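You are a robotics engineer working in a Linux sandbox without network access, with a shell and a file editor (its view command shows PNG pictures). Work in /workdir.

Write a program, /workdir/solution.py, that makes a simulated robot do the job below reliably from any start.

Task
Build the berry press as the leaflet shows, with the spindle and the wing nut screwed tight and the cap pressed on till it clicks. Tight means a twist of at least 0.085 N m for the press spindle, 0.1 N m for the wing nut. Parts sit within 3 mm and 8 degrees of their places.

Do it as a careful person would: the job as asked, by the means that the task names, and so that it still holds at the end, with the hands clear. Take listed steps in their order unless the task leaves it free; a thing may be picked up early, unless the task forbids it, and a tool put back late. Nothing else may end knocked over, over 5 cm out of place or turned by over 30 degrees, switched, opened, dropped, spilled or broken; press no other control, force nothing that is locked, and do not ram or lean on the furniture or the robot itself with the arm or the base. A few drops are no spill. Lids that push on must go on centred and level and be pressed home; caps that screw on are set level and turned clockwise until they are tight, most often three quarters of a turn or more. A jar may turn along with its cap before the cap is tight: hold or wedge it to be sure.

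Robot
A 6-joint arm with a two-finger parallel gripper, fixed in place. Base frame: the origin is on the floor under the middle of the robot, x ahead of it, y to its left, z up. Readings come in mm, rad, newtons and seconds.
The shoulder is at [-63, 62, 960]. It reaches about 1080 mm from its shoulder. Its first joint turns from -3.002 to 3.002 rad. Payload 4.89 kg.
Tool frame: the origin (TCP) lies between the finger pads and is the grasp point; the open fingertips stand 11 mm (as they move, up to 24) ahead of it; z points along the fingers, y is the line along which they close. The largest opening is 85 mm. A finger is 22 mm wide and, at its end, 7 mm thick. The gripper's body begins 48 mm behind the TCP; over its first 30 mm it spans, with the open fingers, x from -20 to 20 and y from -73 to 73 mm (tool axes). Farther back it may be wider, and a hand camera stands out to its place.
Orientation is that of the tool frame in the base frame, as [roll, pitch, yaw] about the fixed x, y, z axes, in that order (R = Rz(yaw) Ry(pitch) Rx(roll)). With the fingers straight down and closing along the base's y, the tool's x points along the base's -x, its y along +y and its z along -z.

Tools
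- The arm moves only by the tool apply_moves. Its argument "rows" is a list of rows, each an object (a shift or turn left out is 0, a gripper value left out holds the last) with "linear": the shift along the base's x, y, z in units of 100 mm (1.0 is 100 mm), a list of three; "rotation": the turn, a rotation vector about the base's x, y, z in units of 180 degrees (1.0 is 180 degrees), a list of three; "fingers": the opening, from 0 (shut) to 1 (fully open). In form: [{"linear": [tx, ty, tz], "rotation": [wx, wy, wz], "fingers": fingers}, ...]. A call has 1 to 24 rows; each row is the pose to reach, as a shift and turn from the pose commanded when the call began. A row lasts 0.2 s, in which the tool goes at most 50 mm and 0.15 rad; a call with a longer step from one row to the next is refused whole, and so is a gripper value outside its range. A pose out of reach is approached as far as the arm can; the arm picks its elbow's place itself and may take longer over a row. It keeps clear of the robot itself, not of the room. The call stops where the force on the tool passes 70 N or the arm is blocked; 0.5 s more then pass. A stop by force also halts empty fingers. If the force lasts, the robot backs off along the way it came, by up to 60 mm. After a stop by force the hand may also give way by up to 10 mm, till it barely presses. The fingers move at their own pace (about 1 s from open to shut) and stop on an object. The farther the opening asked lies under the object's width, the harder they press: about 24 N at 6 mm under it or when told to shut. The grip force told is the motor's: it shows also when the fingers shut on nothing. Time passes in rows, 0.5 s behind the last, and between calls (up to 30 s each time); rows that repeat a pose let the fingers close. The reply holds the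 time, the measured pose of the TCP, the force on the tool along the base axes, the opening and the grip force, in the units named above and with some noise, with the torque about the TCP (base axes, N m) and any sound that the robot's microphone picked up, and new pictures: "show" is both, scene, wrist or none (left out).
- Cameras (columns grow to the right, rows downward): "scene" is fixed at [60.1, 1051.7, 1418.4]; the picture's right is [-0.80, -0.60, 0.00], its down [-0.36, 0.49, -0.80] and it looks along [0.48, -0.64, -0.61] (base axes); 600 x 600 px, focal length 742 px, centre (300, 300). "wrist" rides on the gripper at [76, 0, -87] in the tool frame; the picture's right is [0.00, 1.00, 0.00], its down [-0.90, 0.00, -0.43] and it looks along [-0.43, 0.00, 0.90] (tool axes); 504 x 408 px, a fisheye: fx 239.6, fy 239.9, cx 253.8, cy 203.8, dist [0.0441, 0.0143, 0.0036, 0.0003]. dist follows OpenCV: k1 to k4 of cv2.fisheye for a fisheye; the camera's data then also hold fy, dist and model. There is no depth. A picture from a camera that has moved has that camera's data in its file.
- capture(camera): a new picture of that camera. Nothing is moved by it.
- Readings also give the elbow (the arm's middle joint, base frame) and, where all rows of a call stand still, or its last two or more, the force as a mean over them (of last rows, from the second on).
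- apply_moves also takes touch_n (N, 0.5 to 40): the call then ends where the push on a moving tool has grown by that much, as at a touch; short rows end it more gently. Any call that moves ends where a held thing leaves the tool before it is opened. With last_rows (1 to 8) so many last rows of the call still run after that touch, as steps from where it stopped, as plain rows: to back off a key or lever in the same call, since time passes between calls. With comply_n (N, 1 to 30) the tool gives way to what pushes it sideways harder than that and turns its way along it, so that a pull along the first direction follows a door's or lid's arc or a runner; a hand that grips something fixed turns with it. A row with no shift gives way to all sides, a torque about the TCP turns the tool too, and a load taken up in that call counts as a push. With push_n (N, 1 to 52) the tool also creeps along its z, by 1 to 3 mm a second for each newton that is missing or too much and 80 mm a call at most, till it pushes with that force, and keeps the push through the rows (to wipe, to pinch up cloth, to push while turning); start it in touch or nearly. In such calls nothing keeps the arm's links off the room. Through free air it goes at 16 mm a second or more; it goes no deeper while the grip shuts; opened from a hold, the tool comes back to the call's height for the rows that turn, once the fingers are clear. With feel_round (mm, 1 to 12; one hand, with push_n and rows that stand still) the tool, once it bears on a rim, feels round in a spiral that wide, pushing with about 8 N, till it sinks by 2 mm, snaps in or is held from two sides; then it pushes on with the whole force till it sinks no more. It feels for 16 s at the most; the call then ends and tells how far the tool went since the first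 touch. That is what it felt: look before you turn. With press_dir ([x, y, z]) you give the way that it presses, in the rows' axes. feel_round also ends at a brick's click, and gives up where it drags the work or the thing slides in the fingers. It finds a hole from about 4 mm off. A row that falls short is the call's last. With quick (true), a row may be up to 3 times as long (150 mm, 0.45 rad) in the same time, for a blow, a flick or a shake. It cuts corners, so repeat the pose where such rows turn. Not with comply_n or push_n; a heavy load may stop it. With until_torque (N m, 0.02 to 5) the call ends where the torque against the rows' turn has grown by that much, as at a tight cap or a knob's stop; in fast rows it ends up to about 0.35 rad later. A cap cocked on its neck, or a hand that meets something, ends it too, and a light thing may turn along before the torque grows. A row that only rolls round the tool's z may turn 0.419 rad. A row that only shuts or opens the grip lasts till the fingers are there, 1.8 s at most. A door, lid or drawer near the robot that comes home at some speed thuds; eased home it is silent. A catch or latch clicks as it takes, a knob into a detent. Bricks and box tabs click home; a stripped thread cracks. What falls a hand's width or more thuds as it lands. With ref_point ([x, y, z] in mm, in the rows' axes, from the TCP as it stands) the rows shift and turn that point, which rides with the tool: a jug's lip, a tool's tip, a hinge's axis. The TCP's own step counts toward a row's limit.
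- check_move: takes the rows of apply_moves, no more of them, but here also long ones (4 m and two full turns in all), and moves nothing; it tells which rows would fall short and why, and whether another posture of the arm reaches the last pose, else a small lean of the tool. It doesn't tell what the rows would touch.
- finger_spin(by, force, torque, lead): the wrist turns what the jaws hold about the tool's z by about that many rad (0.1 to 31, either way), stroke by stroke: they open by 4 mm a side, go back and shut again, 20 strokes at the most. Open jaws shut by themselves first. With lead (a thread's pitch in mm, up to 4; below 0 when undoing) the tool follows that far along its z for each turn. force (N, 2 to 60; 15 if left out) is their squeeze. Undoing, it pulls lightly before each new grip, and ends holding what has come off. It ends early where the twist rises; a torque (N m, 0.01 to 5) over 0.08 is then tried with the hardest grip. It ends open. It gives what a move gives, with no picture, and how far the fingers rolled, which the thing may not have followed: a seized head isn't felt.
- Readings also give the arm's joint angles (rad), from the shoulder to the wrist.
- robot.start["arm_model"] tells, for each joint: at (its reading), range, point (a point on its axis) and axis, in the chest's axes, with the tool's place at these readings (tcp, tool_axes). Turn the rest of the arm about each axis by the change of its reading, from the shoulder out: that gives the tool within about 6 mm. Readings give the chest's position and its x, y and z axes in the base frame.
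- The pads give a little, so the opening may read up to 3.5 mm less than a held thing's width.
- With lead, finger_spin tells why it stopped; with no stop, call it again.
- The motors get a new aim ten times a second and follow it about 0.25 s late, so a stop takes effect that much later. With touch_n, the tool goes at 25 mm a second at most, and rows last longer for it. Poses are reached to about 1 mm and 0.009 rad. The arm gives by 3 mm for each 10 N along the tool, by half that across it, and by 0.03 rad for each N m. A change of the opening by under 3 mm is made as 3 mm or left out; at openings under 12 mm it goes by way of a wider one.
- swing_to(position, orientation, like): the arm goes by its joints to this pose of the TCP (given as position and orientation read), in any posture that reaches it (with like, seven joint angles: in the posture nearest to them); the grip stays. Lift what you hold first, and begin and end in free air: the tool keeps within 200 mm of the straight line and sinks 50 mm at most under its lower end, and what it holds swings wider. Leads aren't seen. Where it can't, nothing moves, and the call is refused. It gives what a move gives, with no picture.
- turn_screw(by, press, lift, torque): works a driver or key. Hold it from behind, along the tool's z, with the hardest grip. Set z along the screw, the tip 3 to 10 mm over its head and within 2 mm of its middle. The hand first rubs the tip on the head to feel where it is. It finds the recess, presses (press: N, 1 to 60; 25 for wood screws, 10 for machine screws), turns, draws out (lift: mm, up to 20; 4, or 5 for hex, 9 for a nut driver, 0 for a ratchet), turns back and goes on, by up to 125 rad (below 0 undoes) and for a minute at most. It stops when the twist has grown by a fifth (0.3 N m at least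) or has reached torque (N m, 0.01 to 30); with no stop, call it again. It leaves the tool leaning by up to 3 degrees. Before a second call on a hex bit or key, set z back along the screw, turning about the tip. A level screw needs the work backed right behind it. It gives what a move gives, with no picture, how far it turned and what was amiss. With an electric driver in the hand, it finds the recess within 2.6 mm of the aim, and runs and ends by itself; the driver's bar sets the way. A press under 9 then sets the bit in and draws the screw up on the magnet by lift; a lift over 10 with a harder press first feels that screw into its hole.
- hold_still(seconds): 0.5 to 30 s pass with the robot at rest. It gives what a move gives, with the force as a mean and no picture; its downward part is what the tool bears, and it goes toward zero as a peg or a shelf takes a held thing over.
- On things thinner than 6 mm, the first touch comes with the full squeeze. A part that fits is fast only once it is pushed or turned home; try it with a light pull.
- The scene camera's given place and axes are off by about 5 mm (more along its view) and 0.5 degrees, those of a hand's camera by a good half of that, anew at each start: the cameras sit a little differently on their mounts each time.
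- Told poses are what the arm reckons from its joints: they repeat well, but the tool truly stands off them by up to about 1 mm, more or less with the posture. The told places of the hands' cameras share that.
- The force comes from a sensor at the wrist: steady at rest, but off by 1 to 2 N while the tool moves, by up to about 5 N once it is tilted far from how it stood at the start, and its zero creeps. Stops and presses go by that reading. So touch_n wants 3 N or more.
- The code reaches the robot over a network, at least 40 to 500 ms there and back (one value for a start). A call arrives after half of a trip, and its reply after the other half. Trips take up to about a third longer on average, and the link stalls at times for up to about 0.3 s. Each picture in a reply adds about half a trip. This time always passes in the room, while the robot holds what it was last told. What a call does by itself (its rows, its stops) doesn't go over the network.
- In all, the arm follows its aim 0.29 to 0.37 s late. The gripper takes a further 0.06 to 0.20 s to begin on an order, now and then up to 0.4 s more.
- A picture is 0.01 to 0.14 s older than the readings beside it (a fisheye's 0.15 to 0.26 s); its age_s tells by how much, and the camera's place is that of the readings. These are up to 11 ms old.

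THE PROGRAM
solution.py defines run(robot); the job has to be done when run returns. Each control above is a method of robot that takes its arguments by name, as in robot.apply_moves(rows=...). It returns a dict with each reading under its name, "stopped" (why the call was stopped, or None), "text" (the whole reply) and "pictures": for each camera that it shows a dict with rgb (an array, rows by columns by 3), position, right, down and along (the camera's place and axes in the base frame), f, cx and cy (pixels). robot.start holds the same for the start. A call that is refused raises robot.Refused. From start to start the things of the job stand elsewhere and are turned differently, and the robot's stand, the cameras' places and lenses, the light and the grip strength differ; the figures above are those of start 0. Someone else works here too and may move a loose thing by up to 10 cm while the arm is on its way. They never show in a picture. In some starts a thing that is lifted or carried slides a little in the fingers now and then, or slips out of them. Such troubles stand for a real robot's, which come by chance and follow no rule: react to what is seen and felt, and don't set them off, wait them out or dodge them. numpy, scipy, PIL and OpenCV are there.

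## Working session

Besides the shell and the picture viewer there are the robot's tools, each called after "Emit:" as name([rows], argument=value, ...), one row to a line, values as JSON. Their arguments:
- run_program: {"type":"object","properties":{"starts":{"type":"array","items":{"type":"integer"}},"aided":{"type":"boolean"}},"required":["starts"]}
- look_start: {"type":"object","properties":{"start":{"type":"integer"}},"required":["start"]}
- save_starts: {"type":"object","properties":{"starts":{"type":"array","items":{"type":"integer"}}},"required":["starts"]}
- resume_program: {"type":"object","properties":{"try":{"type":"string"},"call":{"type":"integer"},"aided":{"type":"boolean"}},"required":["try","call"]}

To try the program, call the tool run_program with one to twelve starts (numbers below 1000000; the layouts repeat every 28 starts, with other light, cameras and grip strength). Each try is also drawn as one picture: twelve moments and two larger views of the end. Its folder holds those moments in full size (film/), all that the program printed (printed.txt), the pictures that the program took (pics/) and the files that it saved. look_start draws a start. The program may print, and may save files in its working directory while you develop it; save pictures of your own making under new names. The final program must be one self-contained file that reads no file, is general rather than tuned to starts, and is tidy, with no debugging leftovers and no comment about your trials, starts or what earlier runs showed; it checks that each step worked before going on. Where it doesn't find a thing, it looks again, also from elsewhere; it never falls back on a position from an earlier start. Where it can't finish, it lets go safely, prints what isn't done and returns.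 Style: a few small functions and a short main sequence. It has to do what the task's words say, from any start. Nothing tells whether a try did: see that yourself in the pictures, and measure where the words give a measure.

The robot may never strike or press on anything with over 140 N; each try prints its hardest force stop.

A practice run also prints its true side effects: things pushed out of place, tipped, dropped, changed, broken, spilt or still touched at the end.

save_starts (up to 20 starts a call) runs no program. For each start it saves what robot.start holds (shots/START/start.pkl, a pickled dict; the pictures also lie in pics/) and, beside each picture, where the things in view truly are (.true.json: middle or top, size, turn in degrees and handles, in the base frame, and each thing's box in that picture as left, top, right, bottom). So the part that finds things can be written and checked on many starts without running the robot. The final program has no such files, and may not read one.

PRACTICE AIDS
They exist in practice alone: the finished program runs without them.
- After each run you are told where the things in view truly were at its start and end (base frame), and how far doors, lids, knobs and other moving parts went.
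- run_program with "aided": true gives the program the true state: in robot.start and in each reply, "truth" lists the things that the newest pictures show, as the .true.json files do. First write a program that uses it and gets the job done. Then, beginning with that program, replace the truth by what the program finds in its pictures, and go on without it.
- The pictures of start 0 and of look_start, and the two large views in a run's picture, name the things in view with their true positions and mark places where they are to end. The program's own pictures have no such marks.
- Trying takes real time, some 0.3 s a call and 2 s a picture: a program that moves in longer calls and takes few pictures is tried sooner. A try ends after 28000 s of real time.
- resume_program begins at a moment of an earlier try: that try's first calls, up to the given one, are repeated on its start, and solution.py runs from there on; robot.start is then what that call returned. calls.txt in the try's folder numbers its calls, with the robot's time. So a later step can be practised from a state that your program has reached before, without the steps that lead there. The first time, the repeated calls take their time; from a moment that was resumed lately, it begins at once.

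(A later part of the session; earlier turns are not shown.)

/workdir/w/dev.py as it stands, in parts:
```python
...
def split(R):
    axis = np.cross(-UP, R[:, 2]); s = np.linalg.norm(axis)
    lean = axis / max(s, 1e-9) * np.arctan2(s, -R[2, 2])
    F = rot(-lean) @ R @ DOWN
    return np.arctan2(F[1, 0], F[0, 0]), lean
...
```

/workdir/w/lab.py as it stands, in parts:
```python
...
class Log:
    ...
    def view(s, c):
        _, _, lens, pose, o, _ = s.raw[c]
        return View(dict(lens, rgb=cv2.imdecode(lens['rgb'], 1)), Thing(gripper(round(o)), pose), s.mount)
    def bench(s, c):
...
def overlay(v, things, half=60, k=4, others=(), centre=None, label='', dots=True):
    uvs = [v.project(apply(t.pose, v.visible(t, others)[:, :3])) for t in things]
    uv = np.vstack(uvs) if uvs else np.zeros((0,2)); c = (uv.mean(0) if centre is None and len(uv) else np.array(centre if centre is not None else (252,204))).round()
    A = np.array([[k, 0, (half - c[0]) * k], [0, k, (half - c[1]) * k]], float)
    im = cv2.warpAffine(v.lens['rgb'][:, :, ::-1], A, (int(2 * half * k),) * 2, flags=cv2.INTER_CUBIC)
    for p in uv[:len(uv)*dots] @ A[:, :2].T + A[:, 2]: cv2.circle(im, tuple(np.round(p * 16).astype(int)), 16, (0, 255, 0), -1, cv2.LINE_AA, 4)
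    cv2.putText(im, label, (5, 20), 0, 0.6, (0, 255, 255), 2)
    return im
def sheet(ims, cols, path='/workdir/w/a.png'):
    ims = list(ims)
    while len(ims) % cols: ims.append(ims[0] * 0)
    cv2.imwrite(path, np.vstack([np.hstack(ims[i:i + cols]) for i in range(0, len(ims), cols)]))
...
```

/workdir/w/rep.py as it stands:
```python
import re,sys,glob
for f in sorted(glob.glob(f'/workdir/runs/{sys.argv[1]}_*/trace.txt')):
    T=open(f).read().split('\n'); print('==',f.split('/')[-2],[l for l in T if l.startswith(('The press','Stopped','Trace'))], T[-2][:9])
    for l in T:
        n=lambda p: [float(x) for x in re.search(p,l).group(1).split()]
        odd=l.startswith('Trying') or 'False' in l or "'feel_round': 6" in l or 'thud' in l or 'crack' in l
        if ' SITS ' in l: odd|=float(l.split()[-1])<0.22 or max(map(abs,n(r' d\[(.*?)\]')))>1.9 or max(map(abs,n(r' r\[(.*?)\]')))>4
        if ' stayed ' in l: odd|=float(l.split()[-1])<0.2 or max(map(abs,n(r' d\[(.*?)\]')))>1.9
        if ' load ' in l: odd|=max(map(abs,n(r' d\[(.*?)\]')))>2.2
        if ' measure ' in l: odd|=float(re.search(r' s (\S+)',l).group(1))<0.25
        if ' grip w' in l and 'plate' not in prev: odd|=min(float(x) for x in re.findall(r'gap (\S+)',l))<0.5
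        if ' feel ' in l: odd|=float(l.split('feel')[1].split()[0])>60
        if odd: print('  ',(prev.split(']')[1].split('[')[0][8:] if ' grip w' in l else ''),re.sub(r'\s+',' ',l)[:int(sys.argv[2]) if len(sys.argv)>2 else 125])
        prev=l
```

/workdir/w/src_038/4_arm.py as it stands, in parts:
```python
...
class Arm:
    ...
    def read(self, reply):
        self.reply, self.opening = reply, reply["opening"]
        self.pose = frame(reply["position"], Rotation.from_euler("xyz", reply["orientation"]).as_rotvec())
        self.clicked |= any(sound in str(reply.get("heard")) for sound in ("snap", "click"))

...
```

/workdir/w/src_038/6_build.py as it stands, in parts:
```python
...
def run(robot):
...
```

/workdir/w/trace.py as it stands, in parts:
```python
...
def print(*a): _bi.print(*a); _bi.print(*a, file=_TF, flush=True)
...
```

```bash
cd /workdir; sed -n '/793.3 c341/,/898.8 c383/p' runs/039_start180/trace.txt | cut -c1-220; echo; sed -n '/815.9 c400/,/865.8 c426/p' runs/039_start177/trace.txt | cut -c1-220; echo; sed -n '/630.7 c300/,/825.0 c404/p' runs/039_start174/trace.txt | cut -c1-220
```

```text
[ 793.3 c341]   mark False stave [500.3 736.8 759.3] yaw -91.4 tilt 89.5 s 0.50 
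[ 793.3 c341] measure True stave [500.3 736.8 759.3] yaw -91.4 tilt 89.5 s 0.50 d[-0.1  0.7 -0. ] r[ 0.4  0.1 -0.3] [0.55, 0.43]
[ 793.3 c341]   grip w 9 yaw 179 lean 40 gap -22.7 | yaw 179 lean 49 gap 10.0 | cost 0 12047 12311
[ 793.3 c341]   grip w 70.0 yaw 89 lean 0 gap 1.2 | yaw -60 lean 0 gap 10.0 | cost 0 1 42
[ 798.0 c343]   stayed stave True d[-0.3 -0.  -0.2] r[-0.   0.3 -0. ] s 0.63
[ 801.5 c344]   feel 0.5  [0.7 0.2] F [0.1, 0.1, 0.1] o 85.3
Trying again: the arm stopped on its way (None).
[ 821.3 c350]   feel 3.1 touch [0.3 0. ] F [0.6, 0.0, 0.6] o 70.0
[ 832.0 c356] measure True pan [615.5 469.6 749.6] yaw -89.8 tilt 0.0 s 0.46 d[-0.1  0.1 -0. ] r[0. 0. 0.] [0.47, 0.46]
[ 840.8 c360]   mark False stave [502.6 736.7 760. ] yaw -91.3 tilt 90.1 s 0.53 
[ 840.8 c360] measure True stave [502.6 736.7 760. ] yaw -91.3 tilt 90.1 s 0.53 d[ 0.2 -0.6  1.3] r[-0.5 -0.1  0.3] [0.57, 0.47]
[ 840.8 c360]   grip w 9 yaw 179 lean 40 gap -23.5 | yaw 179 lean 50 gap 10.0 | cost 0 12289 12723
[ 840.8 c360]   grip w 70.0 yaw -91 lean 0 gap 1.6 | yaw 120 lean 0 gap 10.0 | cost 0 2 39
[ 849.2 c363]   stayed stave True d[ 1.3  0.  -0.1] r[-0.   0.1  0. ] s 0.51
[ 852.7 c364]   feel 0.1  [0.1 0.1] F [0.1, 0.1, 0.6] o 84.0
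Trying again: the arm stopped on its way (None).
[ 877.1 c372]   feel 2.8 touch [0.2 0.1] F [0.3, 0.1, 0.3] o 70.0
[ 890.1 c379] measure True pan [615.5 469.4 749.5] yaw -89.8 tilt 0.0 s 0.45 d[ 0.2 -0.  -0. ] r[ 0.  0. -0.] [0.46, 0.44]
[ 898.8 c383]   mark False stave [504.3 736.9 760.4] yaw -91.1 tilt 90.4 s 0.57 

[ 815.9 c400]   mark False stave [545.9 639.3 754.5] yaw 119.1 tilt 85.4 s 0.47 
[ 815.9 c400] measure True stave [545.9 639.3 754.5] yaw 119.1 tilt 85.4 s 0.47 d[ 4.7 -0.3  0.4] r[ 2.  -4.8 23.3] [0.51, 0.4]
[ 815.9 c400]   grip w 22 yaw -61 lean 40 gap 3.1 | yaw -91 lean 45 gap 6.0 | cost 1 673 34
[ 815.9 c400]   grip w 70.0 yaw 29 lean 0 gap 6.8 | yaw 30 lean 0 gap 6.9 | cost 0 0 5
[ 819.6 c402]   stayed stave True d[-0.   0.1 -0.3] r[-0.  0.  0.] s 0.38
[ 822.3 c403]   feel 0.2  [-0.1 -0.2] F [0.6, 0.6, -0.1] o 85.3
[ 831.2 c407]   feel 3.5 touch [ 0.6 -0. ] F [0.2, 0.4, 0.3] o 69.9
[ 838.6 c413]   mark False stave [543.3 638.8 754.5] yaw 119.9 tilt 85.4 s 0.46 
[ 838.6 c413] measure True stave [543.3 638.8 754.5] yaw 119.9 tilt 85.4 s 0.46 d[-0.1  0.   1.1] r[-0. -0.  0.] [0.45, 0.46]
[ 838.6 c413]   grip w 22 yaw -60 lean 40 gap 3.2 | yaw -91 lean 45 gap 6.0 | cost 1 474 25
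[ 838.6 c413]   grip w 22 yaw 120 lean 0 gap 3.5 | yaw 120 lean 0 gap 3.6 | cost 0 1 21
[ 845.0 c415]   stayed stave True d[-0.   0.5 -0.4] r[ 0.1  0.  -0. ] s 0.58
[ 847.7 c416]   feel 0.1  [-0.2 -0.6] F [0.4, 0.1, 0.2] o 36.4
[ 856.0 c420]   feel 2.8 touch [ 0.1 -0.1] F [0.7, 0.6, 0.7] o 22.1
[ 865.8 c426]   mark False stave [543.  637.6 754.6] yaw 120.1 tilt 85.4 s 0.48 

[ 630.7 c300]   mark False stave [531.5 731.8 761.1] yaw 89.6 tilt 90.8 s 0.34 changed
[ 630.7 c300] measure True stave [461.5 729.7 760.1] yaw 93.8 tilt 89.2 s 0.34 d[-0.2 -0.4 69.7] r[178.2  -1.6  -0.4] [0.31, 0.36]
[ 630.7 c300]   grip w 9 yaw 2 lean 50 gap -3.2 | yaw 180 lean 41 gap 10.0 | cost 3 1 2150
[ 630.7 c300]   grip w 70.0 yaw 92 lean 0 gap 2.4 | yaw 30 lean 0 gap 8.6 | cost 0 1 50
[ 634.8 c302]   stayed stave True d[ 0.3 -0.   1.3] r[-0.   0.1  0. ] s 0.27
[ 637.7 c303]   feel 0.3  [ 0.3 -0.3] F [0.2, -0.1, 1.3] o 85.3
[ 648.9 c307]   feel 5.0 touch [0.6 0.3] F [0.5, -0.7, 0.7] o 69.9
[ 655.8 c313]   mark False stave [618.1 615.3 759.5] yaw 30.7 tilt 88.6 s 0.43 
[ 655.8 c313] measure True stave [618.1 615.3 759.5] yaw 30.7 tilt 88.6 s 0.43 d[0.9 1.9 0.2] r[ 2.4 -0.6  1.9] [0.4, 0.43]
[ 655.8 c313]   grip w 9 yaw -59 lean 40 gap 4.3 | yaw 180 lean 48 gap 10.0 | cost 2 784 17
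[ 655.8 c313]   grip w 70.0 yaw 31 lean 0 gap 7.3 | yaw 30 lean 0 gap 10.0 | cost 0 0 4
[ 659.3 c315]   stayed stave True d[0.1 0.  0.2] r[ 0.  -0.3  0. ] s 0.56
[ 662.2 c316]   feel 0.1  [ 0.3 -0.3] F [0.5, -0.3, 0.4] o 84.0
[ 671.7 c320]   feel 1.9 touch [0.4 0.1] F [0.3, -0.6, 1.0] o 69.9
[ 678.5 c326]   mark False stave [641.2 589.6 761.7] yaw 29.4 tilt 90.8 s 0.43 
[ 678.5 c326] measure True stave [641.2 589.6 761.7] yaw 29.4 tilt 90.8 s 0.43 d[-0.5 -2.1  0.6] r[-2.   0.3 -0.2] [0.35, 0.49]
[ 678.5 c326]   grip w 9 yaw -60 lean 40 gap 4.1 | yaw 180 lean 51 gap 8.7 | cost 2 434 18
[ 678.5 c326]   grip w 70.0 yaw 30 lean 0 gap 10.0 | yaw 30 lean 0 gap 10.0 | cost 0 0 0
[ 681.9 c328]   stayed stave True d[-0.2 -0.   0.5] r[-0.   0.2  0. ] s 0.61
[ 684.8 c329]   feel -0.1  [0.1 0.1] F [0.4, -0.4, 0.6] o 84.0
[ 693.6 c333]   feel 3.0 touch [-0.   0.2] F [0.3, -0.8, 0.7] o 69.9
[ 700.6 c339]   mark False stave [641.8 590.  761. ] yaw 30.2 tilt 89.9 s 0.46 
[ 700.6 c339] measure True stave [641.8 590.  761. ] yaw 30.2 tilt 89.9 s 0.46 d[0.1 0.7 0.3] r[ 0.8 -0.2  0.1] [0.39, 0.52]
[ 700.6 c339]   grip w 9 yaw -60 lean 40 gap 4.4 | yaw 180 lean 50 gap 8.7 | cost 2 336 16
[ 700.6 c339]   grip w 70.0 yaw 30 lean 0 gap 10.0 | yaw 30 lean 0 gap 10.0 | cost 0 0 0
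[ 704.1 c341]   stayed stave True d[-0.   0.   0.4] r[ 0.  -0.2  0. ] s 0.56
[ 707.0 c342]   feel -0.1  [-0.4 -0.2] F [0.3, -0.6, 0.5] o 84.0
[ 715.4 c346]   feel 3.0 touch [-0.  -0.1] F [1.1, -0.1, 0.8] o 69.9
[ 722.3 c352]   mark False stave [641.2 589.6 762.7] yaw 29.4 tilt 91.8 s 0.42 
[ 722.3 c352] measure True stave [641.2 589.6 762.7] yaw 29.4 tilt 91.8 s 0.42 d[-1.  -1.9  0.6] r[-2.   0.5 -0.2] [0.35, 0.48]
[ 722.3 c352]   grip w 9 yaw -60 lean 40 gap 4.1 | yaw 180 lean 52 gap 8.7 | cost 2 418 18
[ 722.3 c352]   grip w 70.0 yaw 30 lean 0 gap 10.0 | yaw 30 lean 0 gap 10.0 | cost 0 0 0
[ 726.0 c354]   stayed stave True d[-0.9 -0.   0.6] r[-0.   0.6  0. ] s 0.58
[ 729.0 c355]   feel 0.5  [-0.1  0.1] F [0.7, -0.6, 0.5] o 84.0
[ 737.6 c359]   feel 3.0 touch [ 0.9 -0.1] F [0.6, -0.9, 0.6] o 69.9
[ 744.5 c365]   mark False stave [643.5 590.2 760.2] yaw 30.9 tilt 89.4 s 0.48 
[ 744.5 c365] measure True stave [643.5 590.2 760.2] yaw 30.9 tilt 89.4 s 0.48 d[0.7 2.4 0.4] r[ 2.3 -1.   0.5] [0.44, 0.5]
[ 744.5 c365]   grip w 9 yaw -59 lean 40 gap 4.1 | yaw 180 lean 49 gap 10.0 | cost 2 296 18
[ 744.5 c365]   grip w 70.0 yaw 31 lean 0 gap 9.8 | yaw 30 lean 0 gap 10.0 | cost 0 0 0
[ 747.9 c367]   stayed stave True d[0.1 0.  0.3] r[ 0.  -0.1  0. ] s 0.57
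[ 750.9 c368]   feel -0.2  [-0.   0.1] F [0.9, -0.6, 0.9] o 84.0
[ 759.7 c372]   feel 2.2 touch [-0.1 -0.3] F [1.4, -0.9, 0.8] o 69.9
[ 766.6 c378]   mark False stave [641.2 588.8 761.5] yaw 29.5 tilt 89.7 s 0.46 
[ 766.6 c378] measure True stave [641.2 588.8 761.5] yaw 29.5 tilt 89.7 s 0.46 d[-0.5 -1.3  0.1] r[-0.2  0.1 -0.5] [0.4, 0.5]
[ 766.6 c378]   grip w 9 yaw -60 lean 40 gap 5.0 | yaw 180 lean 50 gap 10.0 | cost 2 369 12
[ 766.6 c378]   grip w 9 yaw 120 lean 34 gap 2.3 | yaw 120 lean 34 gap 1.8 | cost 36 1 36
[ 772.8 c380]   stayed stave True d[0.5 0.  1. ] r[ 0. -0.  0.] s 0.56
[ 776.5 c381]   feel 0.2  [-0.  -0.2] F [0.8, 0.1, -0.2] o 23.2
Trying again: the fingers missed the stave.
[ 787.2 c388] measure True pan [537.7 543.4 749.7] yaw -63.2 tilt 0.0 s 0.43 d[-0.2  0.1 -0.1] r[0.  0.  0.2] [0.45, 0.42]
[ 794.1 c392] measure True hoop [645.  760.2 749.8] yaw 90.3 tilt 0.0 s 0.52 d[ 0.1 -0.4  0.1] r[0.  0.  0.1] [0.51, 0.52]
[ 825.0 c404]   mark False stave [474.8 805.8 773.3] yaw 88.9 tilt 105.0 s 0.45 
```

```bash
cd /workdir && python3 w/rep.py 039 130 | sed -n '/039_start183/,$p' | grep -v "measure False" | head -90; cat w/t60.py
```

```text
== 039_start183 ['Stopped: test: lost twice. Not done: stave, stave, stave, stave, hoop, spindle, plate, block, block, washer, wing nut, cap.'] [ 885.0 c
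    [ 108.4 c43] FAULT drop False stave at [507. 728. 859.] pan [542. 486. 750.]
    [ 112.3 c44] call apply_moves {} stopped: None heard: thud [513.1, 708.4, 940.0] F [0.2, 0.9, 0.9] T [-0.15, 0.07, 0.02] o 46.8 []
    Trying again: the stave slipped out of the fingers.
    [ 163.5 c72] mark False stave [486.6 755.8 750.4] yaw 89.8 tilt 18.5 s 0.42 
    [ 232.7 c104] mark False stave [498.9 764.2 762. ] yaw 91.6 tilt 89.4 s 0.34 changed
    [ 249.2 c113] FAULT drop False stave at [481. 583. 861.] pan [542. 486. 750.]
    Trying again: the stave slipped out of the fingers.
    [ 264.4 c121] mark False stave [486.7 708.9 750.6] yaw 89.2 tilt 18.9 s 0.38 
    [ 358.3 c166] FAULT drop False stave at [495. 632. 860.] pan [542. 486. 750.]
    [ 362.2 c167] call apply_moves {} stopped: None heard: thud [501.0, 615.9, 949.2] F [0.7, 0.5, -0.1] T [-0.07, 0.12, 0.04] o 33.6 
    Trying again: the stave slipped out of the fingers.
    [ 441.8 c205] mark False stave [449.1 640.4 758.2] yaw 107.3 tilt 89.6 s 0.48 
    [ 529.7 c246] FAULT drop False stave at [489. 653. 800.] pan [542. 486. 750.]
    Trying again: the stave slipped out of the fingers.
    Trying again: the stave was not found.
== 039_start189 ['Stopped: test: lost twice. Not done: stave, hoop, spindle, plate, block, block, washer, wing nut, cap.'] [1457.2 c
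    [ 116.7 c42] FAULT drop False stave at [457. 777. 859.] pan [529. 566. 750.]
    [ 120.8 c43] call apply_moves {} stopped: None heard: thud [462.8, 753.4, 940.3] F [-0.1, 0.1, -0.9] T [-0.03, 0.0, -0.02] o 46.8 
    Trying again: the stave slipped out of the fingers.
    Trying again: the fingers missed the stave.
    [ 289.5 c118] FAULT drop False stave at [477. 735. 860.] pan [529. 566. 750.]
    [ 293.6 c119] call apply_moves {} stopped: None heard: thud [485.3, 716.4, 941.4] F [-0.1, -0.2, -0.7] T [0.03, 0.02, -0.01] o 46.
    Trying again: the stave slipped out of the fingers.
    [ 383.4 c157] mark False stave [466.7 741.7 776.9] yaw 2.1 tilt 109.5 s 0.42 
    [ 445.0 c185] FAULT drop False stave at [435. 715. 842.] pan [529. 566. 750.]
    Trying again: the stave slipped out of the fingers.
    [ 563.6 c237] FAULT drop False stave at [462. 653. 880.] pan [529. 566. 750.]
    Trying again: the stave slipped out of the fingers.
    [ 614.4 c257] mark False stave [446.2 657.6 754.3] yaw -88.2 tilt 83.3 s 0.53 changed
    [ 670.5 c282] mark False stave [467.1 741.6 777.7] yaw 2.2 tilt 109.6 s 0.44 
    True stave  [ 670.5 c282] grip w 22 yaw 5 lean 40 gap -47.4 | yaw 90 lean 70 gap -11.3 | cost 21 11806 25769
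    Trying again: the fingers missed the stave.
    [ 692.7 c292] mark False stave [446.4 658.3 753.6] yaw -87.9 tilt 83.5 s 0.55 changed
    True stave  [ 692.7 c292] grip w 22 yaw 91 lean 50 gap -17.9 | yaw -90 lean 34 gap 10.0 | cost 3 1 9775
    [ 727.5 c305] mark False stave [404.5 485.3 754.3] yaw -150.4 tilt 85.4 s 0.47 
    [ 858.3 c358] FAULT drop False stave at [468. 656. 873.] pan [529. 566. 750.]
    [ 863.2 c359] call apply_moves {} stopped: None heard: thud [469.5, 642.8, 961.0] F [-0.1, 0.5, -0.6] T [-0.06, -0.02, -0.01] o 34
    Trying again: the stave slipped out of the fingers.
    [ 912.9 c378] mark False stave [475.4 675. 759.6] yaw -166.8 tilt 91.3 s 0.42 changed
    True stave  [ 912.9 c378] grip w 22 yaw 44 lean 40 gap -0.8 | yaw -90 lean 51 gap 10.0 | cost 2 0 900
    [ 947.0 c391] mark False stave [404.7 490.4 754.4] yaw -151.7 tilt 85.4 s 0.45 
    [1071.9 c440] mark False stave [472. 742.8 773.8] yaw 3.6 tilt 106.6 s 0.43 
    True stave  [1071.9 c440] grip w 22 yaw 5 lean 40 gap -49.5 | yaw 90 lean 67 gap -0.6 | cost 21 12900 26927
    [1079.4 c442] stayed stave True d[ 0.2 -2.3 -0.6] r[-1.2 -0. -0.4] s 0.41
    Trying again: the fingers missed the stave.
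    Trying again: the stave was not found.
import glob,pickle,os,re,numpy as np
n=0
for d in sorted(glob.glob('/workdir/runs/0[23]*_*')):
    if not os.path.exists(d+'/log.pkl') or d[14:17] in('022','026'): continue
    L=pickle.load(open(d+'/log.pkl','rb')); C=[e for e in L if e[0]=='call']; T=open(d+'/trace.txt').read() if os.path.exists(d+'/trace.txt') else ''
    names=re.findall(r'the ([a-z ]+) slipped',T); n+=1; k=0; out=[]
    for i,e in enumerate(C):
        y=e[4]
        if 'left the tool' in str(y['stopped']):
            j=i-1
            while j>0 and C[j][4]['grip_force']>5: j-=1
            g=C[j+1][4]; dp=np.array(y['position'])-g['position']
            out.append(f"{names[k] if k<len(names) else '?'} t{y['time']-g['time']:.1f} xy{np.hypot(*dp[:2]):.0f} z{dp[2]:.0f}"); k+=1
    if out: print(d[14:],' | '.join(out))
print(n)
```

```bash
cd /workdir && python3 w/t60.py | grep -v "^03[6-9]\|^029\|^031"; cd w; cat > t100.py <<'E'
exec(open('lab.py').read())
L=Log('039_start180')
for c in range(343,352):
    if c in L.calls:
        e=L.calls[c]; y=e[4]; print(c,e[2],e[3],y['position'],np.round(y['orientation'],2),y['opening'],y['stopped'],y['joint angles'] if 'joint angles' in y else y.get('joint_angles'), [l for l in y['text'].split('\n') if l.split(':')[0] not in y and l.strip()][:3])
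L=Log('039_start174')
for c in range(404,416):
    if c in L.calls:
        e=L.calls[c]; y=e[4]; print(c,e[2],e[3],y['position'],np.round(y['orientation'],2),y['opening'],y['stopped'],y['joint angles'] if 'joint angles' in y else y.get('joint_angles'), [l for l in y['text'].split('\n') if l.split(':')[0] not in y and l.strip()][:3])
E
python3 t100.py | cut -c1-420
```

```text
020_start10 ? t1.3 xy0 z19
020_start11 ? t0.0 xy0 z0
021_start8 ? t2.9 xy107 z68
023_start33 stave t3.2 xy19 z97
023_start40 cap t3.6 xy176 z84
024_start12 stave t7.3 xy175 z91
025_start82 block t5.2 xy60 z118
027_start112 hoop t3.6 xy16 z83 | block t3.7 xy31 z72
027_start119 wing nut t1.5 xy0 z20 | wing nut t5.7 xy135 z77
027_start122 stave t4.4 xy62 z109 | wing nut t3.5 xy42 z39
027_start127 plate t3.7 xy29 z49
033_start164 hoop t6.3 xy136 z129
034_start171 plate t3.6 xy14 z50
034_start173 stave t4.3 xy20 z110 | washer t6.2 xy143 z159 | cap t6.8 xy250 z87
034_start174 cap t3.9 xy43 z40
034_start178 spindle t5.8 xy67 z130
034_start181 washer t5.7 xy189 z49
035_start182 washer t3.9 xy33 z50
035_start183 stave t7.1 xy278 z108
035_start184 block t4.1 xy19 z50
035_start187 block t3.6 xy29 z43
035_start190 wing nut t6.6 xy201 z122
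134
344 apply_moves {'touch_n': 4} [536.0, 736.4, 770.9] [ 3.14  0.   -1.59] 85.3 None [0.843, 1.169, 0.0, 0.696, 1.866, 1.571, -0.71] []
345 apply_moves {} [536.0, 736.4, 771.7] [ 3.14  0.   -1.59] 70.0 None [0.843, 1.168, 0.0, 0.696, 1.864, 1.569, -0.71] []
346 apply_moves {} [535.0, 735.6, 790.2] [ 3.14  0.   -1.59] 70.0 None [0.843, 1.145, 0.0, 0.693, 1.84, 1.569, -0.71] []
347 apply_moves {} [606.0, 741.5, 819.1] [3.14 0.   2.59] 70.0 None [0.791, 1.436, 0.0, 0.019, 1.459, 1.571, 1.34] []
348 apply_moves {} [606.0, 741.6, 819.3] [3.14 0.   2.59] 70.0 None [0.791, 1.436, 0.0, 0.021, 1.459, 1.571, 1.339] []
349 apply_moves {} [536.1, 736.4, 811.6] [ 3.14  0.   -1.59] 70.0 None [0.843, 1.131, 0.0, 0.665, 1.794, 1.571, -0.707] []
350 apply_moves {'touch_n': 4} [536.3, 736.4, 771.8] [-3.14  0.   -1.59] 70.0 stopped in row 14: the force on the tool changed by as much as was asked; the commanded pose now lies on the row's line, as far along as the tool got [0.843, 1.169, 0.0, 0.693, 1.861, 1.571, -0.707] []
351 apply_moves {} [536.3, 736.4, 771.9] [ 3.14  0.   -1.59] 84.0 None [0.843, 1.169, 0.0, 0.693, 1.861, 1.571, -0.707] []
405 apply_moves {} [406.2, 806.7, 809.8] [-3.14  0.6   3.13] 23.5 None [1.157, 1.087, 0.0, 0.942, 2.293, 2.121, 1.093] []
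407 apply_moves {'touch_n': 4} [427.4, 806.3, 779.6] [-3.14  0.6   3.13] 23.2 None [1.133, 1.145, 0.0, 0.915, 2.335, 2.114, 1.066] []
408 apply_moves {} [427.3, 806.3, 779.7] [-3.14  0.6   3.13] 8.9 None [1.133, 1.145, 0.0, 0.915, 2.335, 2.114, 1.066] []
409 apply_moves {} [427.5, 806.1, 798.7] [3.14 0.6  3.13] 8.9 None [1.131, 1.117, 0.0, 0.915, 2.309, 2.105, 1.066] []
410 apply_moves {} [571.3, 839.7, 837.9] [3.14 0.6  3.14] 8.9 None [1.005, 1.497, 0.0, 0.045, 1.895, 2.07, 0.918] []
411 apply_moves {} [571.1, 839.8, 838.2] [3.14 0.6  3.14] 8.9 None [1.005, 1.496, 0.0, 0.045, 1.895, 2.07, 0.918] []
412 apply_moves {} [427.5, 806.5, 820.0] [3.14 0.6  3.14] 8.9 None [1.133, 1.089, 0.0, 0.916, 2.29, 2.11, 1.058] []
413 apply_moves {'touch_n': 4} [427.6, 806.5, 779.5] [3.14 0.6  3.13] 8.9 stopped in row 14: the force on the tool changed by as much as was asked; the commanded pose now lies on the row's line, as far along as the tool got [1.133, 1.145, 0.0, 0.916, 2.339, 2.114, 1.068] []
414 apply_moves {} [427.6, 806.5, 779.6] [3.14 0.6  3.13] 22.7 None [1.133, 1.145, 0.0, 0.916, 2.339, 2.114, 1.068] []
415 apply_moves {} [427.7, 806.4, 819.4] [3.14 0.6  3.13] 22.7 None [1.133, 1.093, 0.0, 0.913, 2.283, 2.112, 1.068] []
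```

```bash
cd /workdir && sed -n '/670.5 c282/,/692.7 c292/p' runs/039_start189/trace.txt | cut -c1-200; sed -n '/1071.9 c440/,$p' runs/039_start189/trace.txt | cut -c1-200 | head -20; echo; sed -n '/529.7 c246/,$p' runs/039_start183/trace.txt | cut -c1-170 | head -30; echo; grep -n "SITS" runs/039_start171/trace.txt; tail -22 runs/039_start171/trace.txt | cut -c1-200
```

```text
[ 670.5 c282]   mark False stave [467.1 741.6 777.7] yaw 2.2 tilt 109.6 s 0.44 
[ 670.5 c282] measure True stave [467.1 741.6 777.7] yaw 2.2 tilt 109.6 s 0.44 d[-0.9 -0.2  0.1] r[-0.1  0.1 -0.1] [0.41, 0.45]
[ 670.5 c282]   grip w 22 yaw 5 lean 40 gap -47.4 | yaw 90 lean 70 gap -11.3 | cost 21 11806 25769
[ 670.5 c282]   grip w 70.0 yaw 95 lean 0 gap 7.5 | yaw -60 lean 0 gap 10.0 | cost 0 1 6
[ 675.4 c284]   stayed stave True d[ 0.2  0.7 -0.6] r[0.2 0.  0.1] s 0.43
[ 679.3 c285]   feel -0.3  [-0.2 -0.3] F [-0.2, 0.4, -0.6] o 85.3
Trying again: the fingers missed the stave.
[ 692.7 c292]   mark False stave [446.4 658.3 753.6] yaw -87.9 tilt 83.5 s 0.55 changed
[1071.9 c440]   mark False stave [472.  742.8 773.8] yaw 3.6 tilt 106.6 s 0.43 
[1071.9 c440] measure True stave [472.  742.8 773.8] yaw 3.6 tilt 106.6 s 0.43 d[0.7 0.5 0.6] r[ 0.7 -0.1 -5.5] [0.39, 0.44]
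[1071.9 c440]   grip w 22 yaw 5 lean 40 gap -49.5 | yaw 90 lean 67 gap -0.6 | cost 21 12900 26927
[1071.9 c440]   grip w 70.0 yaw -85 lean 0 gap 5.3 | yaw 120 lean 0 gap 10.0 | cost 0 2 18
[1079.4 c442]   stayed stave True d[ 0.2 -2.3 -0.6] r[-1.2 -0.  -0.4] s 0.41
[1083.4 c443]   feel -0.3  [-0.2  0. ] F [0.3, 0.3, -1.3] o 85.3
Trying again: the fingers missed the stave.
[1099.1 c450] measure True pan [529.6 566.1 749.8] yaw -83.6 tilt 0.0 s 0.38 d[-0.   0.1  0. ] r[0. 0. 0.] [0.39, 0.36]
[1107.7 c454] measure True hoop [545.4 760.4 749.8] yaw 91.1 tilt 0.0 s 0.53 d[ 0.2 -0.2 -0.1] r[ 0.   0.  -0.1] [0.57, 0.48]
[1144.0 c466] measure False stave [546.2 700.4 749.1] yaw 116.5 tilt 88.6 s 0.17 d[ 1.2 -7.4 -4.5] r[10.9 -0.7  1. ] [0.17, 0.15]
[1152.0 c470] measure False stave [319.  796.1 765. ] yaw -149.0 tilt 99.7 s 0.17 d[10.8  1.  69.3] r[167.9 -51.   -7. ] [0.13, 0.21]
[1210.7 c496] measure False stave [319.4 344.1 747.6] yaw -156.1 tilt 89.7 s 0.20 d[-3.  -4.1  5.4] r[-2.6  0.6 12.6] [0.22, 0.18]
Trying again: the stave was not found.
[1276.3 c526] measure True pan [529.6 566.1 749.8] yaw -83.6 tilt 0.0 s 0.38 d[ 0.   0.  -0.1] r[ 0.  0. -0.] [0.41, 0.36]
[1284.8 c530] measure True hoop [545.4 760.3 749.6] yaw 91.2 tilt 0.0 s 0.52 d[-0.1 -0.  -0.2] r[0.  0.  0.1] [0.57, 0.46]
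[1319.9 c542] measure False stave [327.2 728.1 749.6] yaw -176.7 tilt 80.3 s 0.15 d[  0.8 -23.5   4.3] r[-19.6  -0.3  -1.4] [0.3, -0.01]
[1327.2 c546] measure False stave [480.9 634.5 758.7] yaw 92.3 tilt 78.5 s 0.13 d[-7.5  0.2 -5. ] r[-2.9  0.1 -4.4] [0.12, 0.15]
[1385.0 c572] measure False stave [374.7 718.9 739.8] yaw 89.5 tilt 17.9 s 0.15 d[  7.    0.9 -10.3] r[  1.6 -17.9   0.3] [0.27, 0.06]
[1391.2 c576] measure False stave [319.9 660.5 774.7] yaw -166.4 tilt 118.7 s 0.17 d[ 7.6 14.8 12.4] r[16.1 -5.9  6. ] [0.09, 0.24]
[1453.5 c604] measure False stave [322.  659.7 740.3] yaw 72.6 tilt 91.1 s 0.26 d[11.7 -1.3 24.2] r[ -3.2  18.4 -16.6] [0.31, 0.2]

[ 529.7 c246] FAULT drop False stave at [489. 653. 800.] pan [542. 486. 750.]
Trying again: the stave slipped out of the fingers.
[ 545.4 c254] measure False stave [488.6 631.  750. ] yaw 72.5 tilt 0.0 s 0.07 d[-17.3  -3.5   0.1] r[-0.1  0.2  2.1] [0.07, 0.07]
[ 577.0 c266] measure False stave [372.2 551.9 739.7] yaw 72.4 tilt 89.8 s 0.24 d[14.5 -0.7 -6. ] r[ -0.9   4.4 -17.4] [0.4, 0.08]
[ 583.2 c270] measure False stave [493.5 541.4 765.2] yaw 140.9 tilt 106.9 s 0.11 d[-1.4  4.1 -7.5] r[20.3 11.3 24.8] [0.02, 0.42]
[ 588.7 c274] measure False stave [572.1 550.  736.9] yaw -38.7 tilt 114.0 s 0.09 d[  4.9 -19.1 -21.5] r[39.8 -3.7 38. ] [0.07, 0.1]
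[ 643.8 c300] measure False stave [346.5 385.1 800.7] yaw -166.4 tilt 116.6 s 0.21 d[ 9.6 49.9 55.2] r[155.2 -10.7  -3.5] [0.06, 0.36]
[ 651.1 c304] measure False stave [425.8 754.3 750. ] yaw 90.0 tilt 0.0 s 0.15 d[-0.5  0.6  0. ] r[0.  0.  1.1] [0.01, -0.0]
[ 708.8 c332] measure False stave [372.3 564.9 739.8] yaw 72.2 tilt 93.7 s 0.28 d[ 8.2 -0.1 13. ] r[-1.3 23.2 -8.8] [0.23, 0.32]
Trying again: the stave was not found.
[ 716.4 c338] measure False stave [493.8 566.6 752.6] yaw 132.9 tilt 9.4 s 0.02 d[-4.9 -6.5  2.7] r[-1.2  9.4  0.8] [-0.0, 0.04]
[ 749.6 c350] measure False stave [385.7 547.5 738. ] yaw -179.4 tilt 90.2 s 0.25 d[  0.7 -28.7   3. ] r[-3.  -0.1 -1.1] [0.34, 0.16]
[ 755.5 c354] measure False stave [386.7 462.1 736.5] yaw 177.6 tilt 89.6 s 0.22 d[-9.2 23.8 72.3] r[178.5   7.6  -0. ] [0.16, 0.27]
[ 761.6 c358] measure False stave [392.9 545.7 749. ] yaw -112.7 tilt 89.5 s 0.26 d[-15.4  -9.2   4.1] r[-0.3 -0.1 64.2] [0.18, 0.34]
[ 815.8 c384] measure False stave [338.5 346.9 801.4] yaw -144.7 tilt 111.8 s 0.23 d[17.  51.5 53.7] r[156.3 -30.9  -7.4] [0.39, 0.06]
[ 822.1 c388] measure False stave [365.7 465.3 759.3] yaw -178.7 tilt 89.6 s 0.19 d[ 10.3   5.4 -28.7] r[  0.2  -0.3 -31.5] [0.3, 0.08]
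[ 829.2 c392] measure False stave [381.8 212.  757.9] yaw -164.1 tilt 105.3 s 0.23 d[-4.7  8.5 21.4] r[ 1.9 -3.5  5.6] [0.19, 0.26]
Stopped: test: lost twice. Not done: stave, stave, stave, stave, hoop, spindle, plate, block, block, washer, wing nut, cap.
[ 885.0 c418] cpu 197 views 168

25:[ 159.5 c67]   SITS stave True d[ 0.9 -0.2 -0.2] r[ 0.1 -0.9 -0.4] s 0.44
33:[ 198.6 c86]   SITS stave True d[ 0.5  0.  -0.7] r[ 0.1 -0.2  1.3] s 0.37
58:[ 338.6 c141]   SITS stave False d[ -0.3  -0.4 -10.9] r[ 0.8 -1.2 -4.4] s -0.01
68:[ 383.6 c163]   SITS stave True d[-0.1 -0.2 -0.2] r[-0.1 -0.1  0.5] s 0.40
95:[ 652.0 c300]   SITS stave True d[ 0.5 -0.1  0.1] r[0.1 0.2 0.2] s 0.37
103:[ 693.1 c320]   SITS stave True d[-0.  -0.5 -0.5] r[ 0.1  0.2 -0.2] s 0.39
125:[ 799.8 c374]   SITS stave True d[-0.4  0.1  0.3] r[ 0.3 -0.1 -0.1] s 0.47
161:[ 963.3 c447]   SITS stave True d[ 0.4  0.4 -0.5] r[ 0.1 -0.4 -0.3] s 0.41
200:[1205.5 c553]   SITS stave True d[ 0.4 -0.2 -0.1] r[-0.  -0.  -0.6] s 0.44
238:[1439.0 c659]   SITS stave True d[ 0.3 -0.1 -0.9] r[ 0.1 -0.2  0.6] s 0.42
263:[1587.7 c725]   SITS stave True d[ 0.   0.3 -0.2] r[ 0.2 -0.1 -0.1] s 0.50
[1479.8 c679]   grip w 22 yaw 91 lean 0 gap 6.3 | yaw 60 lean 0 gap 6.2 | cost 0 1 7
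[1485.6 c681]   stayed stave True d[-0.  -0.2  0.3] r[-0.4  0.  -0. ] s 0.48
[1488.5 c682]   feel -0.0  [ 0.1 -0.1] F [0.1, 0.3, 0.3] o 35.6
[1499.5 c686]   feel 2.9 touch [-0.4  0.1] F [0.3, 0.4, 0.4] o 22.0
[1507.8 c692]   mark False stave [392.3 577.  752.7] yaw -120.2 tilt 83.2 s 0.50 changed
[1507.8 c692] measure True stave [357.3 516.9 761. ] yaw 59.7 tilt 96.8 s 0.50 d[-3.9 -0.5 66.4] r[-178.8    1.3  -18.3] [0.47, 0.51]
[1507.8 c692]   grip w 22 yaw 60 lean 40 gap 3.6 | yaw -89 lean 43 gap 10.0 | cost 3 0 20
[1512.8 c694]   stayed stave True d[ 0.6 -0.2  5. ] r[-0.2  0.   0. ] s 0.32
[1515.3 c695]   feel 0.0  [ 0.3 -0. ] F [-0.5, 0.5, -0.5] o 36.4
[1528.6 c700]   feel 8.5 touch [0.2 0.4] F [-1.3, 0.6, -1.2] o 22.0
[1531.1 c701]    call apply_moves {'push_n': 10, 'press_dir': [0, 0, -1]} stopped: None heard: None [374.0, 704.9, 826.2] F [-2.4, 0.9, 9.0] T [0.18, -0.16, -0.11] o 22.0 []
[1544.7 c708] measure True stave [372.9 719.3 749.9] yaw 91.0 tilt 0.0 s 0.32 d[-2.2  1.2  0.7] r[0.2 0.4 0.1] [0.29, 0.4]
[1544.7 c708]   grip w 9 yaw -179 lean 11 gap 10.0 | yaw -36 lean 11 gap 4.6 | cost 12 2 0
[1551.6 c710]   stayed stave True d[0.1 0.2 0. ] r[0. 0. 0.] s 0.38
[1554.5 c711]   feel -0.2  [-0.3 -0.1] F [0.2, 0.1, -0.3] o 22.8
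[1567.7 c716]   stayed pan True d[ 0.2 -0.1  0. ] r[ 0.   0.  -0.1] s 0.36
[1569.4 c717]   load stave d[-0.8  0.3 -1.5] tilt 0
[1574.1 c718]   feel 20.2 touch [ 0.3 -0.1] F [-0.6, 0.5, 1.1] o 8.8
[1576.6 c719]    call apply_moves {'push_n': 10, 'press_dir': [0, 0, -1]} stopped: None heard: None [518.1, 573.4, 857.0] F [-0.4, -2.2, 12.7] T [0.05, 0.16, -0.01] o 8.8 []
[1587.7 c725]   SITS stave True d[ 0.   0.3 -0.2] r[ 0.2 -0.1 -0.1] s 0.50
Stopped: end of test. Not done: hoop, spindle, plate, block, block, washer, wing nut, cap.
[1590.3 c727] cpu 240 views 240
```

```bash
cd /workdir/w && cat > t101.py <<'E'
exec(open('lab.py').read())
ims=[]
def show(run,cs,half=110,k=1.8):
    L=Log(run)
    for c in cs:
        c=max(i for i in L.ids if i<=c); v=L.view(c); b=L.bench(c)
        ims.append(overlay(v,[],half,k,centre=(252,150),label=f'{run[-3:]} c{c}'))
show('039_start189',[280,282,438,440])
show('039_start183',[252,254,258,260])
show('039_start171',[720,722,725,727])
sheet(ims,4)
E
python3 t101.py
```

```text
(no output)
```

View /workdir/w/a.png

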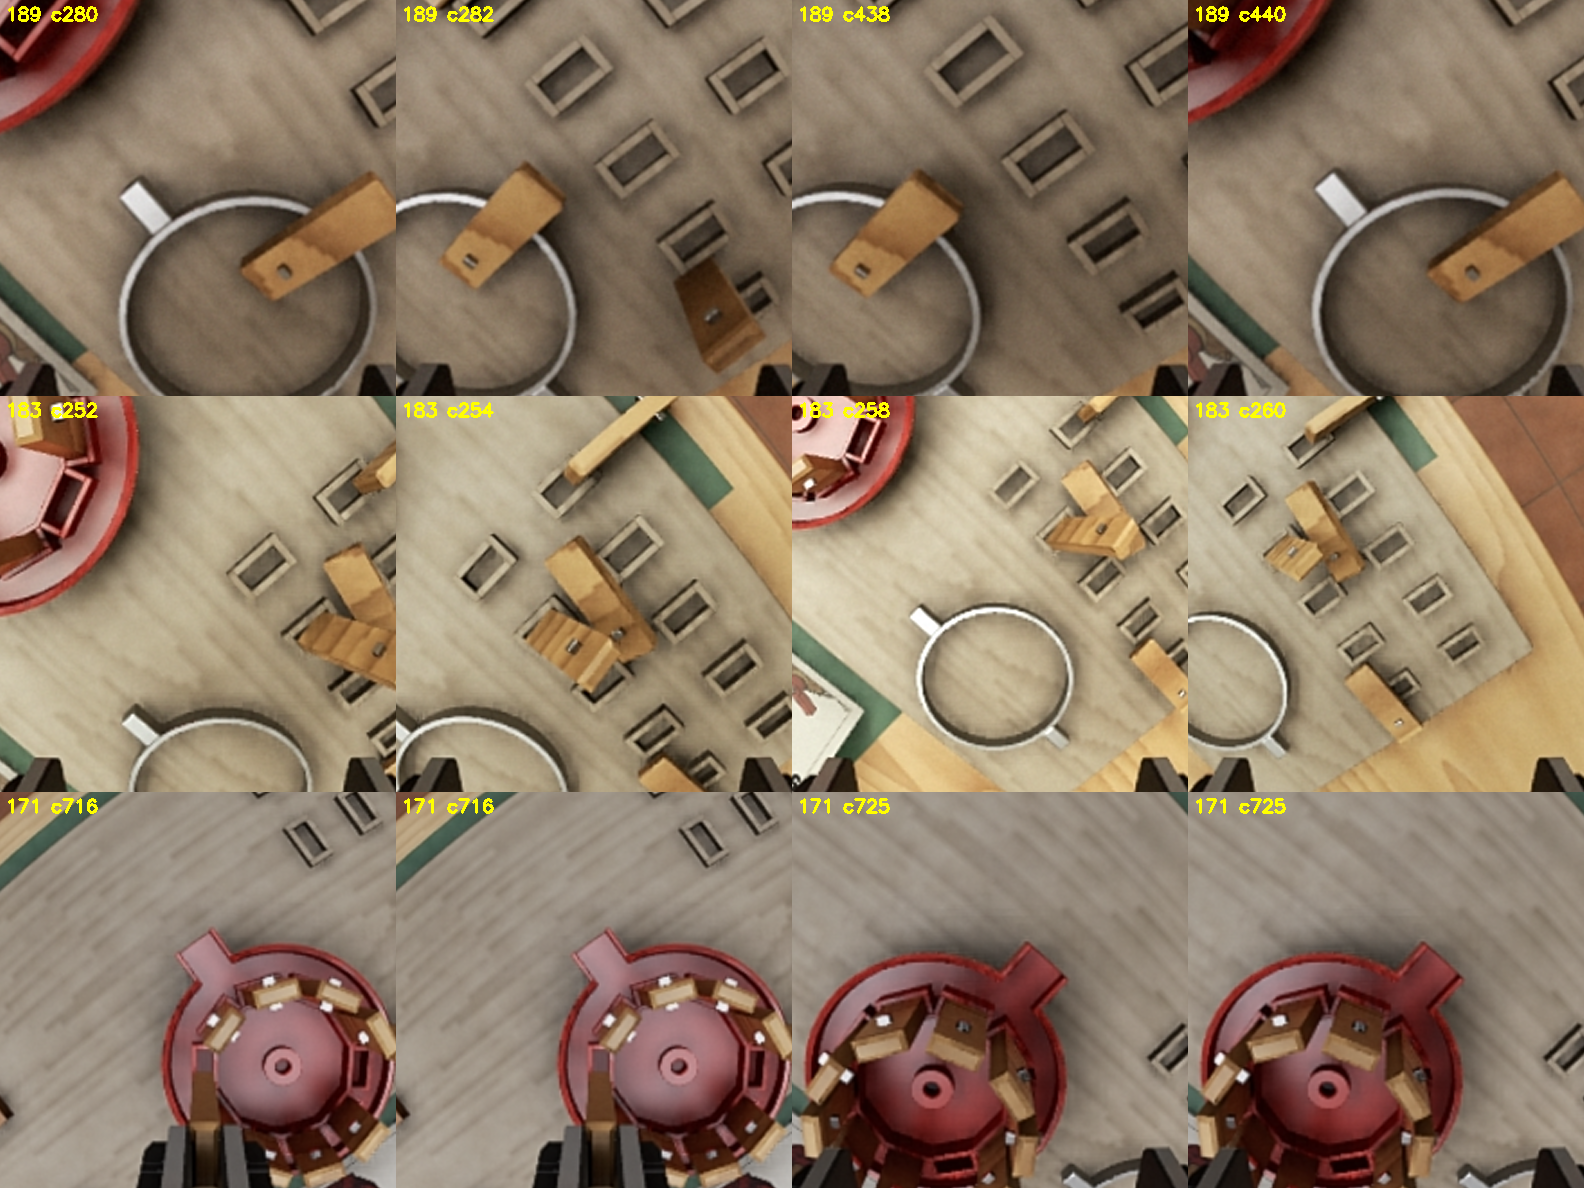

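```bash
cd /workdir/w && cat > t102.py <<'E'
exec(open('lab.py').read())
L=Log('039_start171'); last=None
for c in L.ids:
    tr=L.raw[c][5]['truth'] or []
    s=[(np.round(x['centre']).astype(int).tolist(),x['tilt']) for x in tr if 'stave' in x['name'] and norm(np.array(x['centre'][:2])-(575,665))<40 and norm(np.array(x['centre'][:2])-(543,664))>5 and norm(np.array(x['centre'][:2])-(589,630))>5]
    if s!=last and s: print(c,s); last=s
E
python3 t102.py; sed -n '/ 263.6 c119/,/ 388.9 c167/p' ../runs/039_start171/trace.txt | cut -c1-190; sed -n '/ 609.7 c278/,/ 693.1 c320/p' ../runs/039_start171/trace.txt | cut -c1-190
```

```text
126 [([570, 653, 893], 2)]
139 [([587, 695, 776], 130)]
154 [([572, 653, 892], 0), ([587, 695, 776], 130)]
161 [([572, 654, 809], 0), ([587, 695, 776], 130)]
291 [([587, 695, 776], 130)]
481 [([588, 695, 776], 130)]
494 [([588, 696, 776], 130)]
551 [([588, 696, 776], 129)]
[ 263.6 c119]   mark False stave [435.1 810.8 750.2] yaw 89.9 tilt 17.3 s 0.30 
[ 263.6 c119] measure True stave [435.1 810.8 750.2] yaw 89.9 tilt 17.3 s 0.30 d[ 1.2 -1.3  0.4] r[-1.1 17.2  0.3] [0.18, 0.39]
[ 263.6 c119]   grip w 22 yaw 90 lean 6 gap 10.0 | yaw 54 lean 23 gap 8.1 | cost 148 1 0
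[ 268.0 c121]   stayed stave True d[0.1 0.3 0. ] r[ 0.2  0.  -0.7] s 0.32
[ 270.8 c122]   feel 0.1  [0.5 0.2] F [0.4, -0.2, -0.1] o 36.0
[ 279.0 c126]   stayed pan True d[-0.1 -0.1  0. ] r[ 0.  0. -0.] s 0.59
[ 280.6 c127]   load stave d[-0.8 -0.9  0.5] tilt 2
[ 285.5 c128]   feel 17.9 touch [-0.   0.2] F [0.1, 0.9, 0.4] o 22.0
[ 288.0 c129]    call apply_moves {'push_n': 10, 'press_dir': [0, 0, -1]} stopped: None heard: None [564.6, 647.2, 870.6] F [0.0, 1.8, 9.3] T [0.03, -0.14, 0.03] o 22.0 []
[ 289.2 c130]   feel 17.4 touch [0.2 0. ] F [0.2, 0.4, 0.6] o 22.0
[ 306.6 c131]    call apply_moves {'push_n': 10, 'press_dir': [0, 0, -1], 'feel_round': 4} stopped: None heard: None [564.2, 650.5, 866.8] F [1.1, -1.9, 6.6] T [-0.09, -0.17, -0.03] o 22.4 [
[ 307.9 c132]   feel 13.5 touch [0.1 0. ] F [2.8, -0.1, 0.4] o 22.0
[ 310.3 c133]    call apply_moves {'push_n': 10, 'press_dir': [0, 0, -1]} stopped: None heard: None [564.9, 650.6, 866.5] F [2.2, -2.1, 10.2] T [-0.06, -0.07, 0.02] o 22.0 []
[ 311.6 c134]   feel 13.3 touch [0.5 0.3] F [2.3, -0.3, 0.6] o 22.0
[ 329.0 c135]    call apply_moves {'push_n': 10, 'press_dir': [0, 0, -1], 'feel_round': 6} stopped: None heard: None [561.8, 655.9, 862.5] F [2.3, -3.6, 7.0] T [-0.19, -0.11, 0.03] o 22.0 []
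[ 338.6 c141]   SITS stave False d[ -0.3  -0.4 -10.9] r[ 0.8 -1.2 -4.4] s -0.01
Trying again: the stave is not at its seat.
[ 346.9 c147] measure True stave [373.5 809.9 749.8] yaw 89.8 tilt 0.0 s 0.39 d[ 0.3  0.2 -0.1] r[0.  0.  0.3] [0.29, 0.38]
[ 346.9 c147]   grip w 9 yaw -0 lean 0 gap 10.0 | yaw -36 lean 0 gap 10.0 | cost 0 1 0
[ 351.5 c149]   stayed stave True d[-0.2 -0.2  0. ] r[0.  0.  0.5] s 0.28
[ 354.4 c150]   feel 0.0  [0.1 0.1] F [-0.2, 0.4, -0.1] o 23.2
[ 363.4 c154]   stayed pan True d[-0.2 -0.2  0. ] r[ 0.   0.  -0.1] s 0.45
[ 365.0 c155]   load stave d[ 1.2 -0.2 -1. ] tilt 0
[ 370.0 c156]   feel 17.8 touch [0.2 0. ] F [0.3, 0.5, -1.1] o 8.8
[ 372.4 c157]    call apply_moves {'push_n': 10, 'press_dir': [0, 0, -1]} stopped: None heard: None [570.5, 654.4, 854.7] F [-0.4, 0.7, 10.9] T [-0.08, -0.04, 0.01] o 8.8 []
[ 383.6 c163]   SITS stave True d[-0.1 -0.2 -0.2] r[-0.1 -0.1  0.5] s 0.40
[ 388.9 c167] measure False stave [470.3 751.7 744.7] yaw 71.3 tilt 16.0 s -0.03 d[-2.7  0.8 -5.3] r[  4.5 -15.7  -0.8] [-0.09, 0.01]
[ 609.7 c278] measure False stave [318.9 710.5 744.1] yaw 74.8 tilt 96.1 s 0.30 d[12.7 -0.3 27.1] r[  0.3  10.9 -13.5] [0.34, 0.24]
Trying again: the stave was not found.
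[ 618.0 c284] measure True stave [570.5 653.8 759.4] yaw 54.0 tilt 0.1 s 0.31 d[0.3 0.2 9.4] r[0.1 0.1 4.6] [0.39, 0.19]
[ 618.0 c284]   grip w 22 yaw 54 lean 0 gap 6.6 | yaw 126 lean 0 gap 10.0 | cost 5 0 6
[ 621.9 c286]   stayed stave True d[ 2.3 -0.3  0. ] r[ 0.  -0.  -0.3] s 0.14
[ 624.8 c287]   feel 0.2  [-0.3 -0.4] F [0.2, 0.2, 0.4] o 36.0
[ 633.4 c291]   stayed pan True d[ 0.  -0.3  0. ] r[ 0.  0. -0.] s 0.49
[ 635.0 c292]   load stave d[ 0.7  0.1 14.4] tilt 0
[ 641.7 c294]   feel -0.1  [0.  0.1] F [-0.2, 0.2, 0.0] o 22.0
[ 652.0 c300]   SITS stave True d[ 0.5 -0.1  0.1] r[0.1 0.2 0.2] s 0.37
[ 657.1 c304] measure True stave [373.8 764.9 749.8] yaw 90.1 tilt 0.0 s 0.31 d[ 0.1 -0.  -0.1] r[ 0.   0.  -0.4] [0.24, 0.37]
[ 657.1 c304]   grip w 9 yaw 0 lean 0 gap 10.0 | yaw 108 lean 0 gap 10.0 | cost 0 1 0
[ 662.0 c306]   stayed stave True d[-0.1 -0.1  0. ] r[0. 0. 0.] s 0.32
[ 664.9 c307]   feel 0.2  [-0.7 -0. ] F [0.0, 0.5, 0.0] o 23.2
[ 675.9 c312]   stayed pan True d[ 0.  -0.4  0. ] r[ 0.   0.  -0.1] s 0.38
[ 677.5 c313]   load stave d[0.2 0.2 0.3] tilt 0
[ 683.3 c314]   feel 2.8 touch [0.5 0.2] F [0.0, 0.3, 1.0] o 8.8
[ 693.1 c320]   SITS stave True d[-0.  -0.5 -0.5] r[ 0.1  0.2 -0.2] s 0.39
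```

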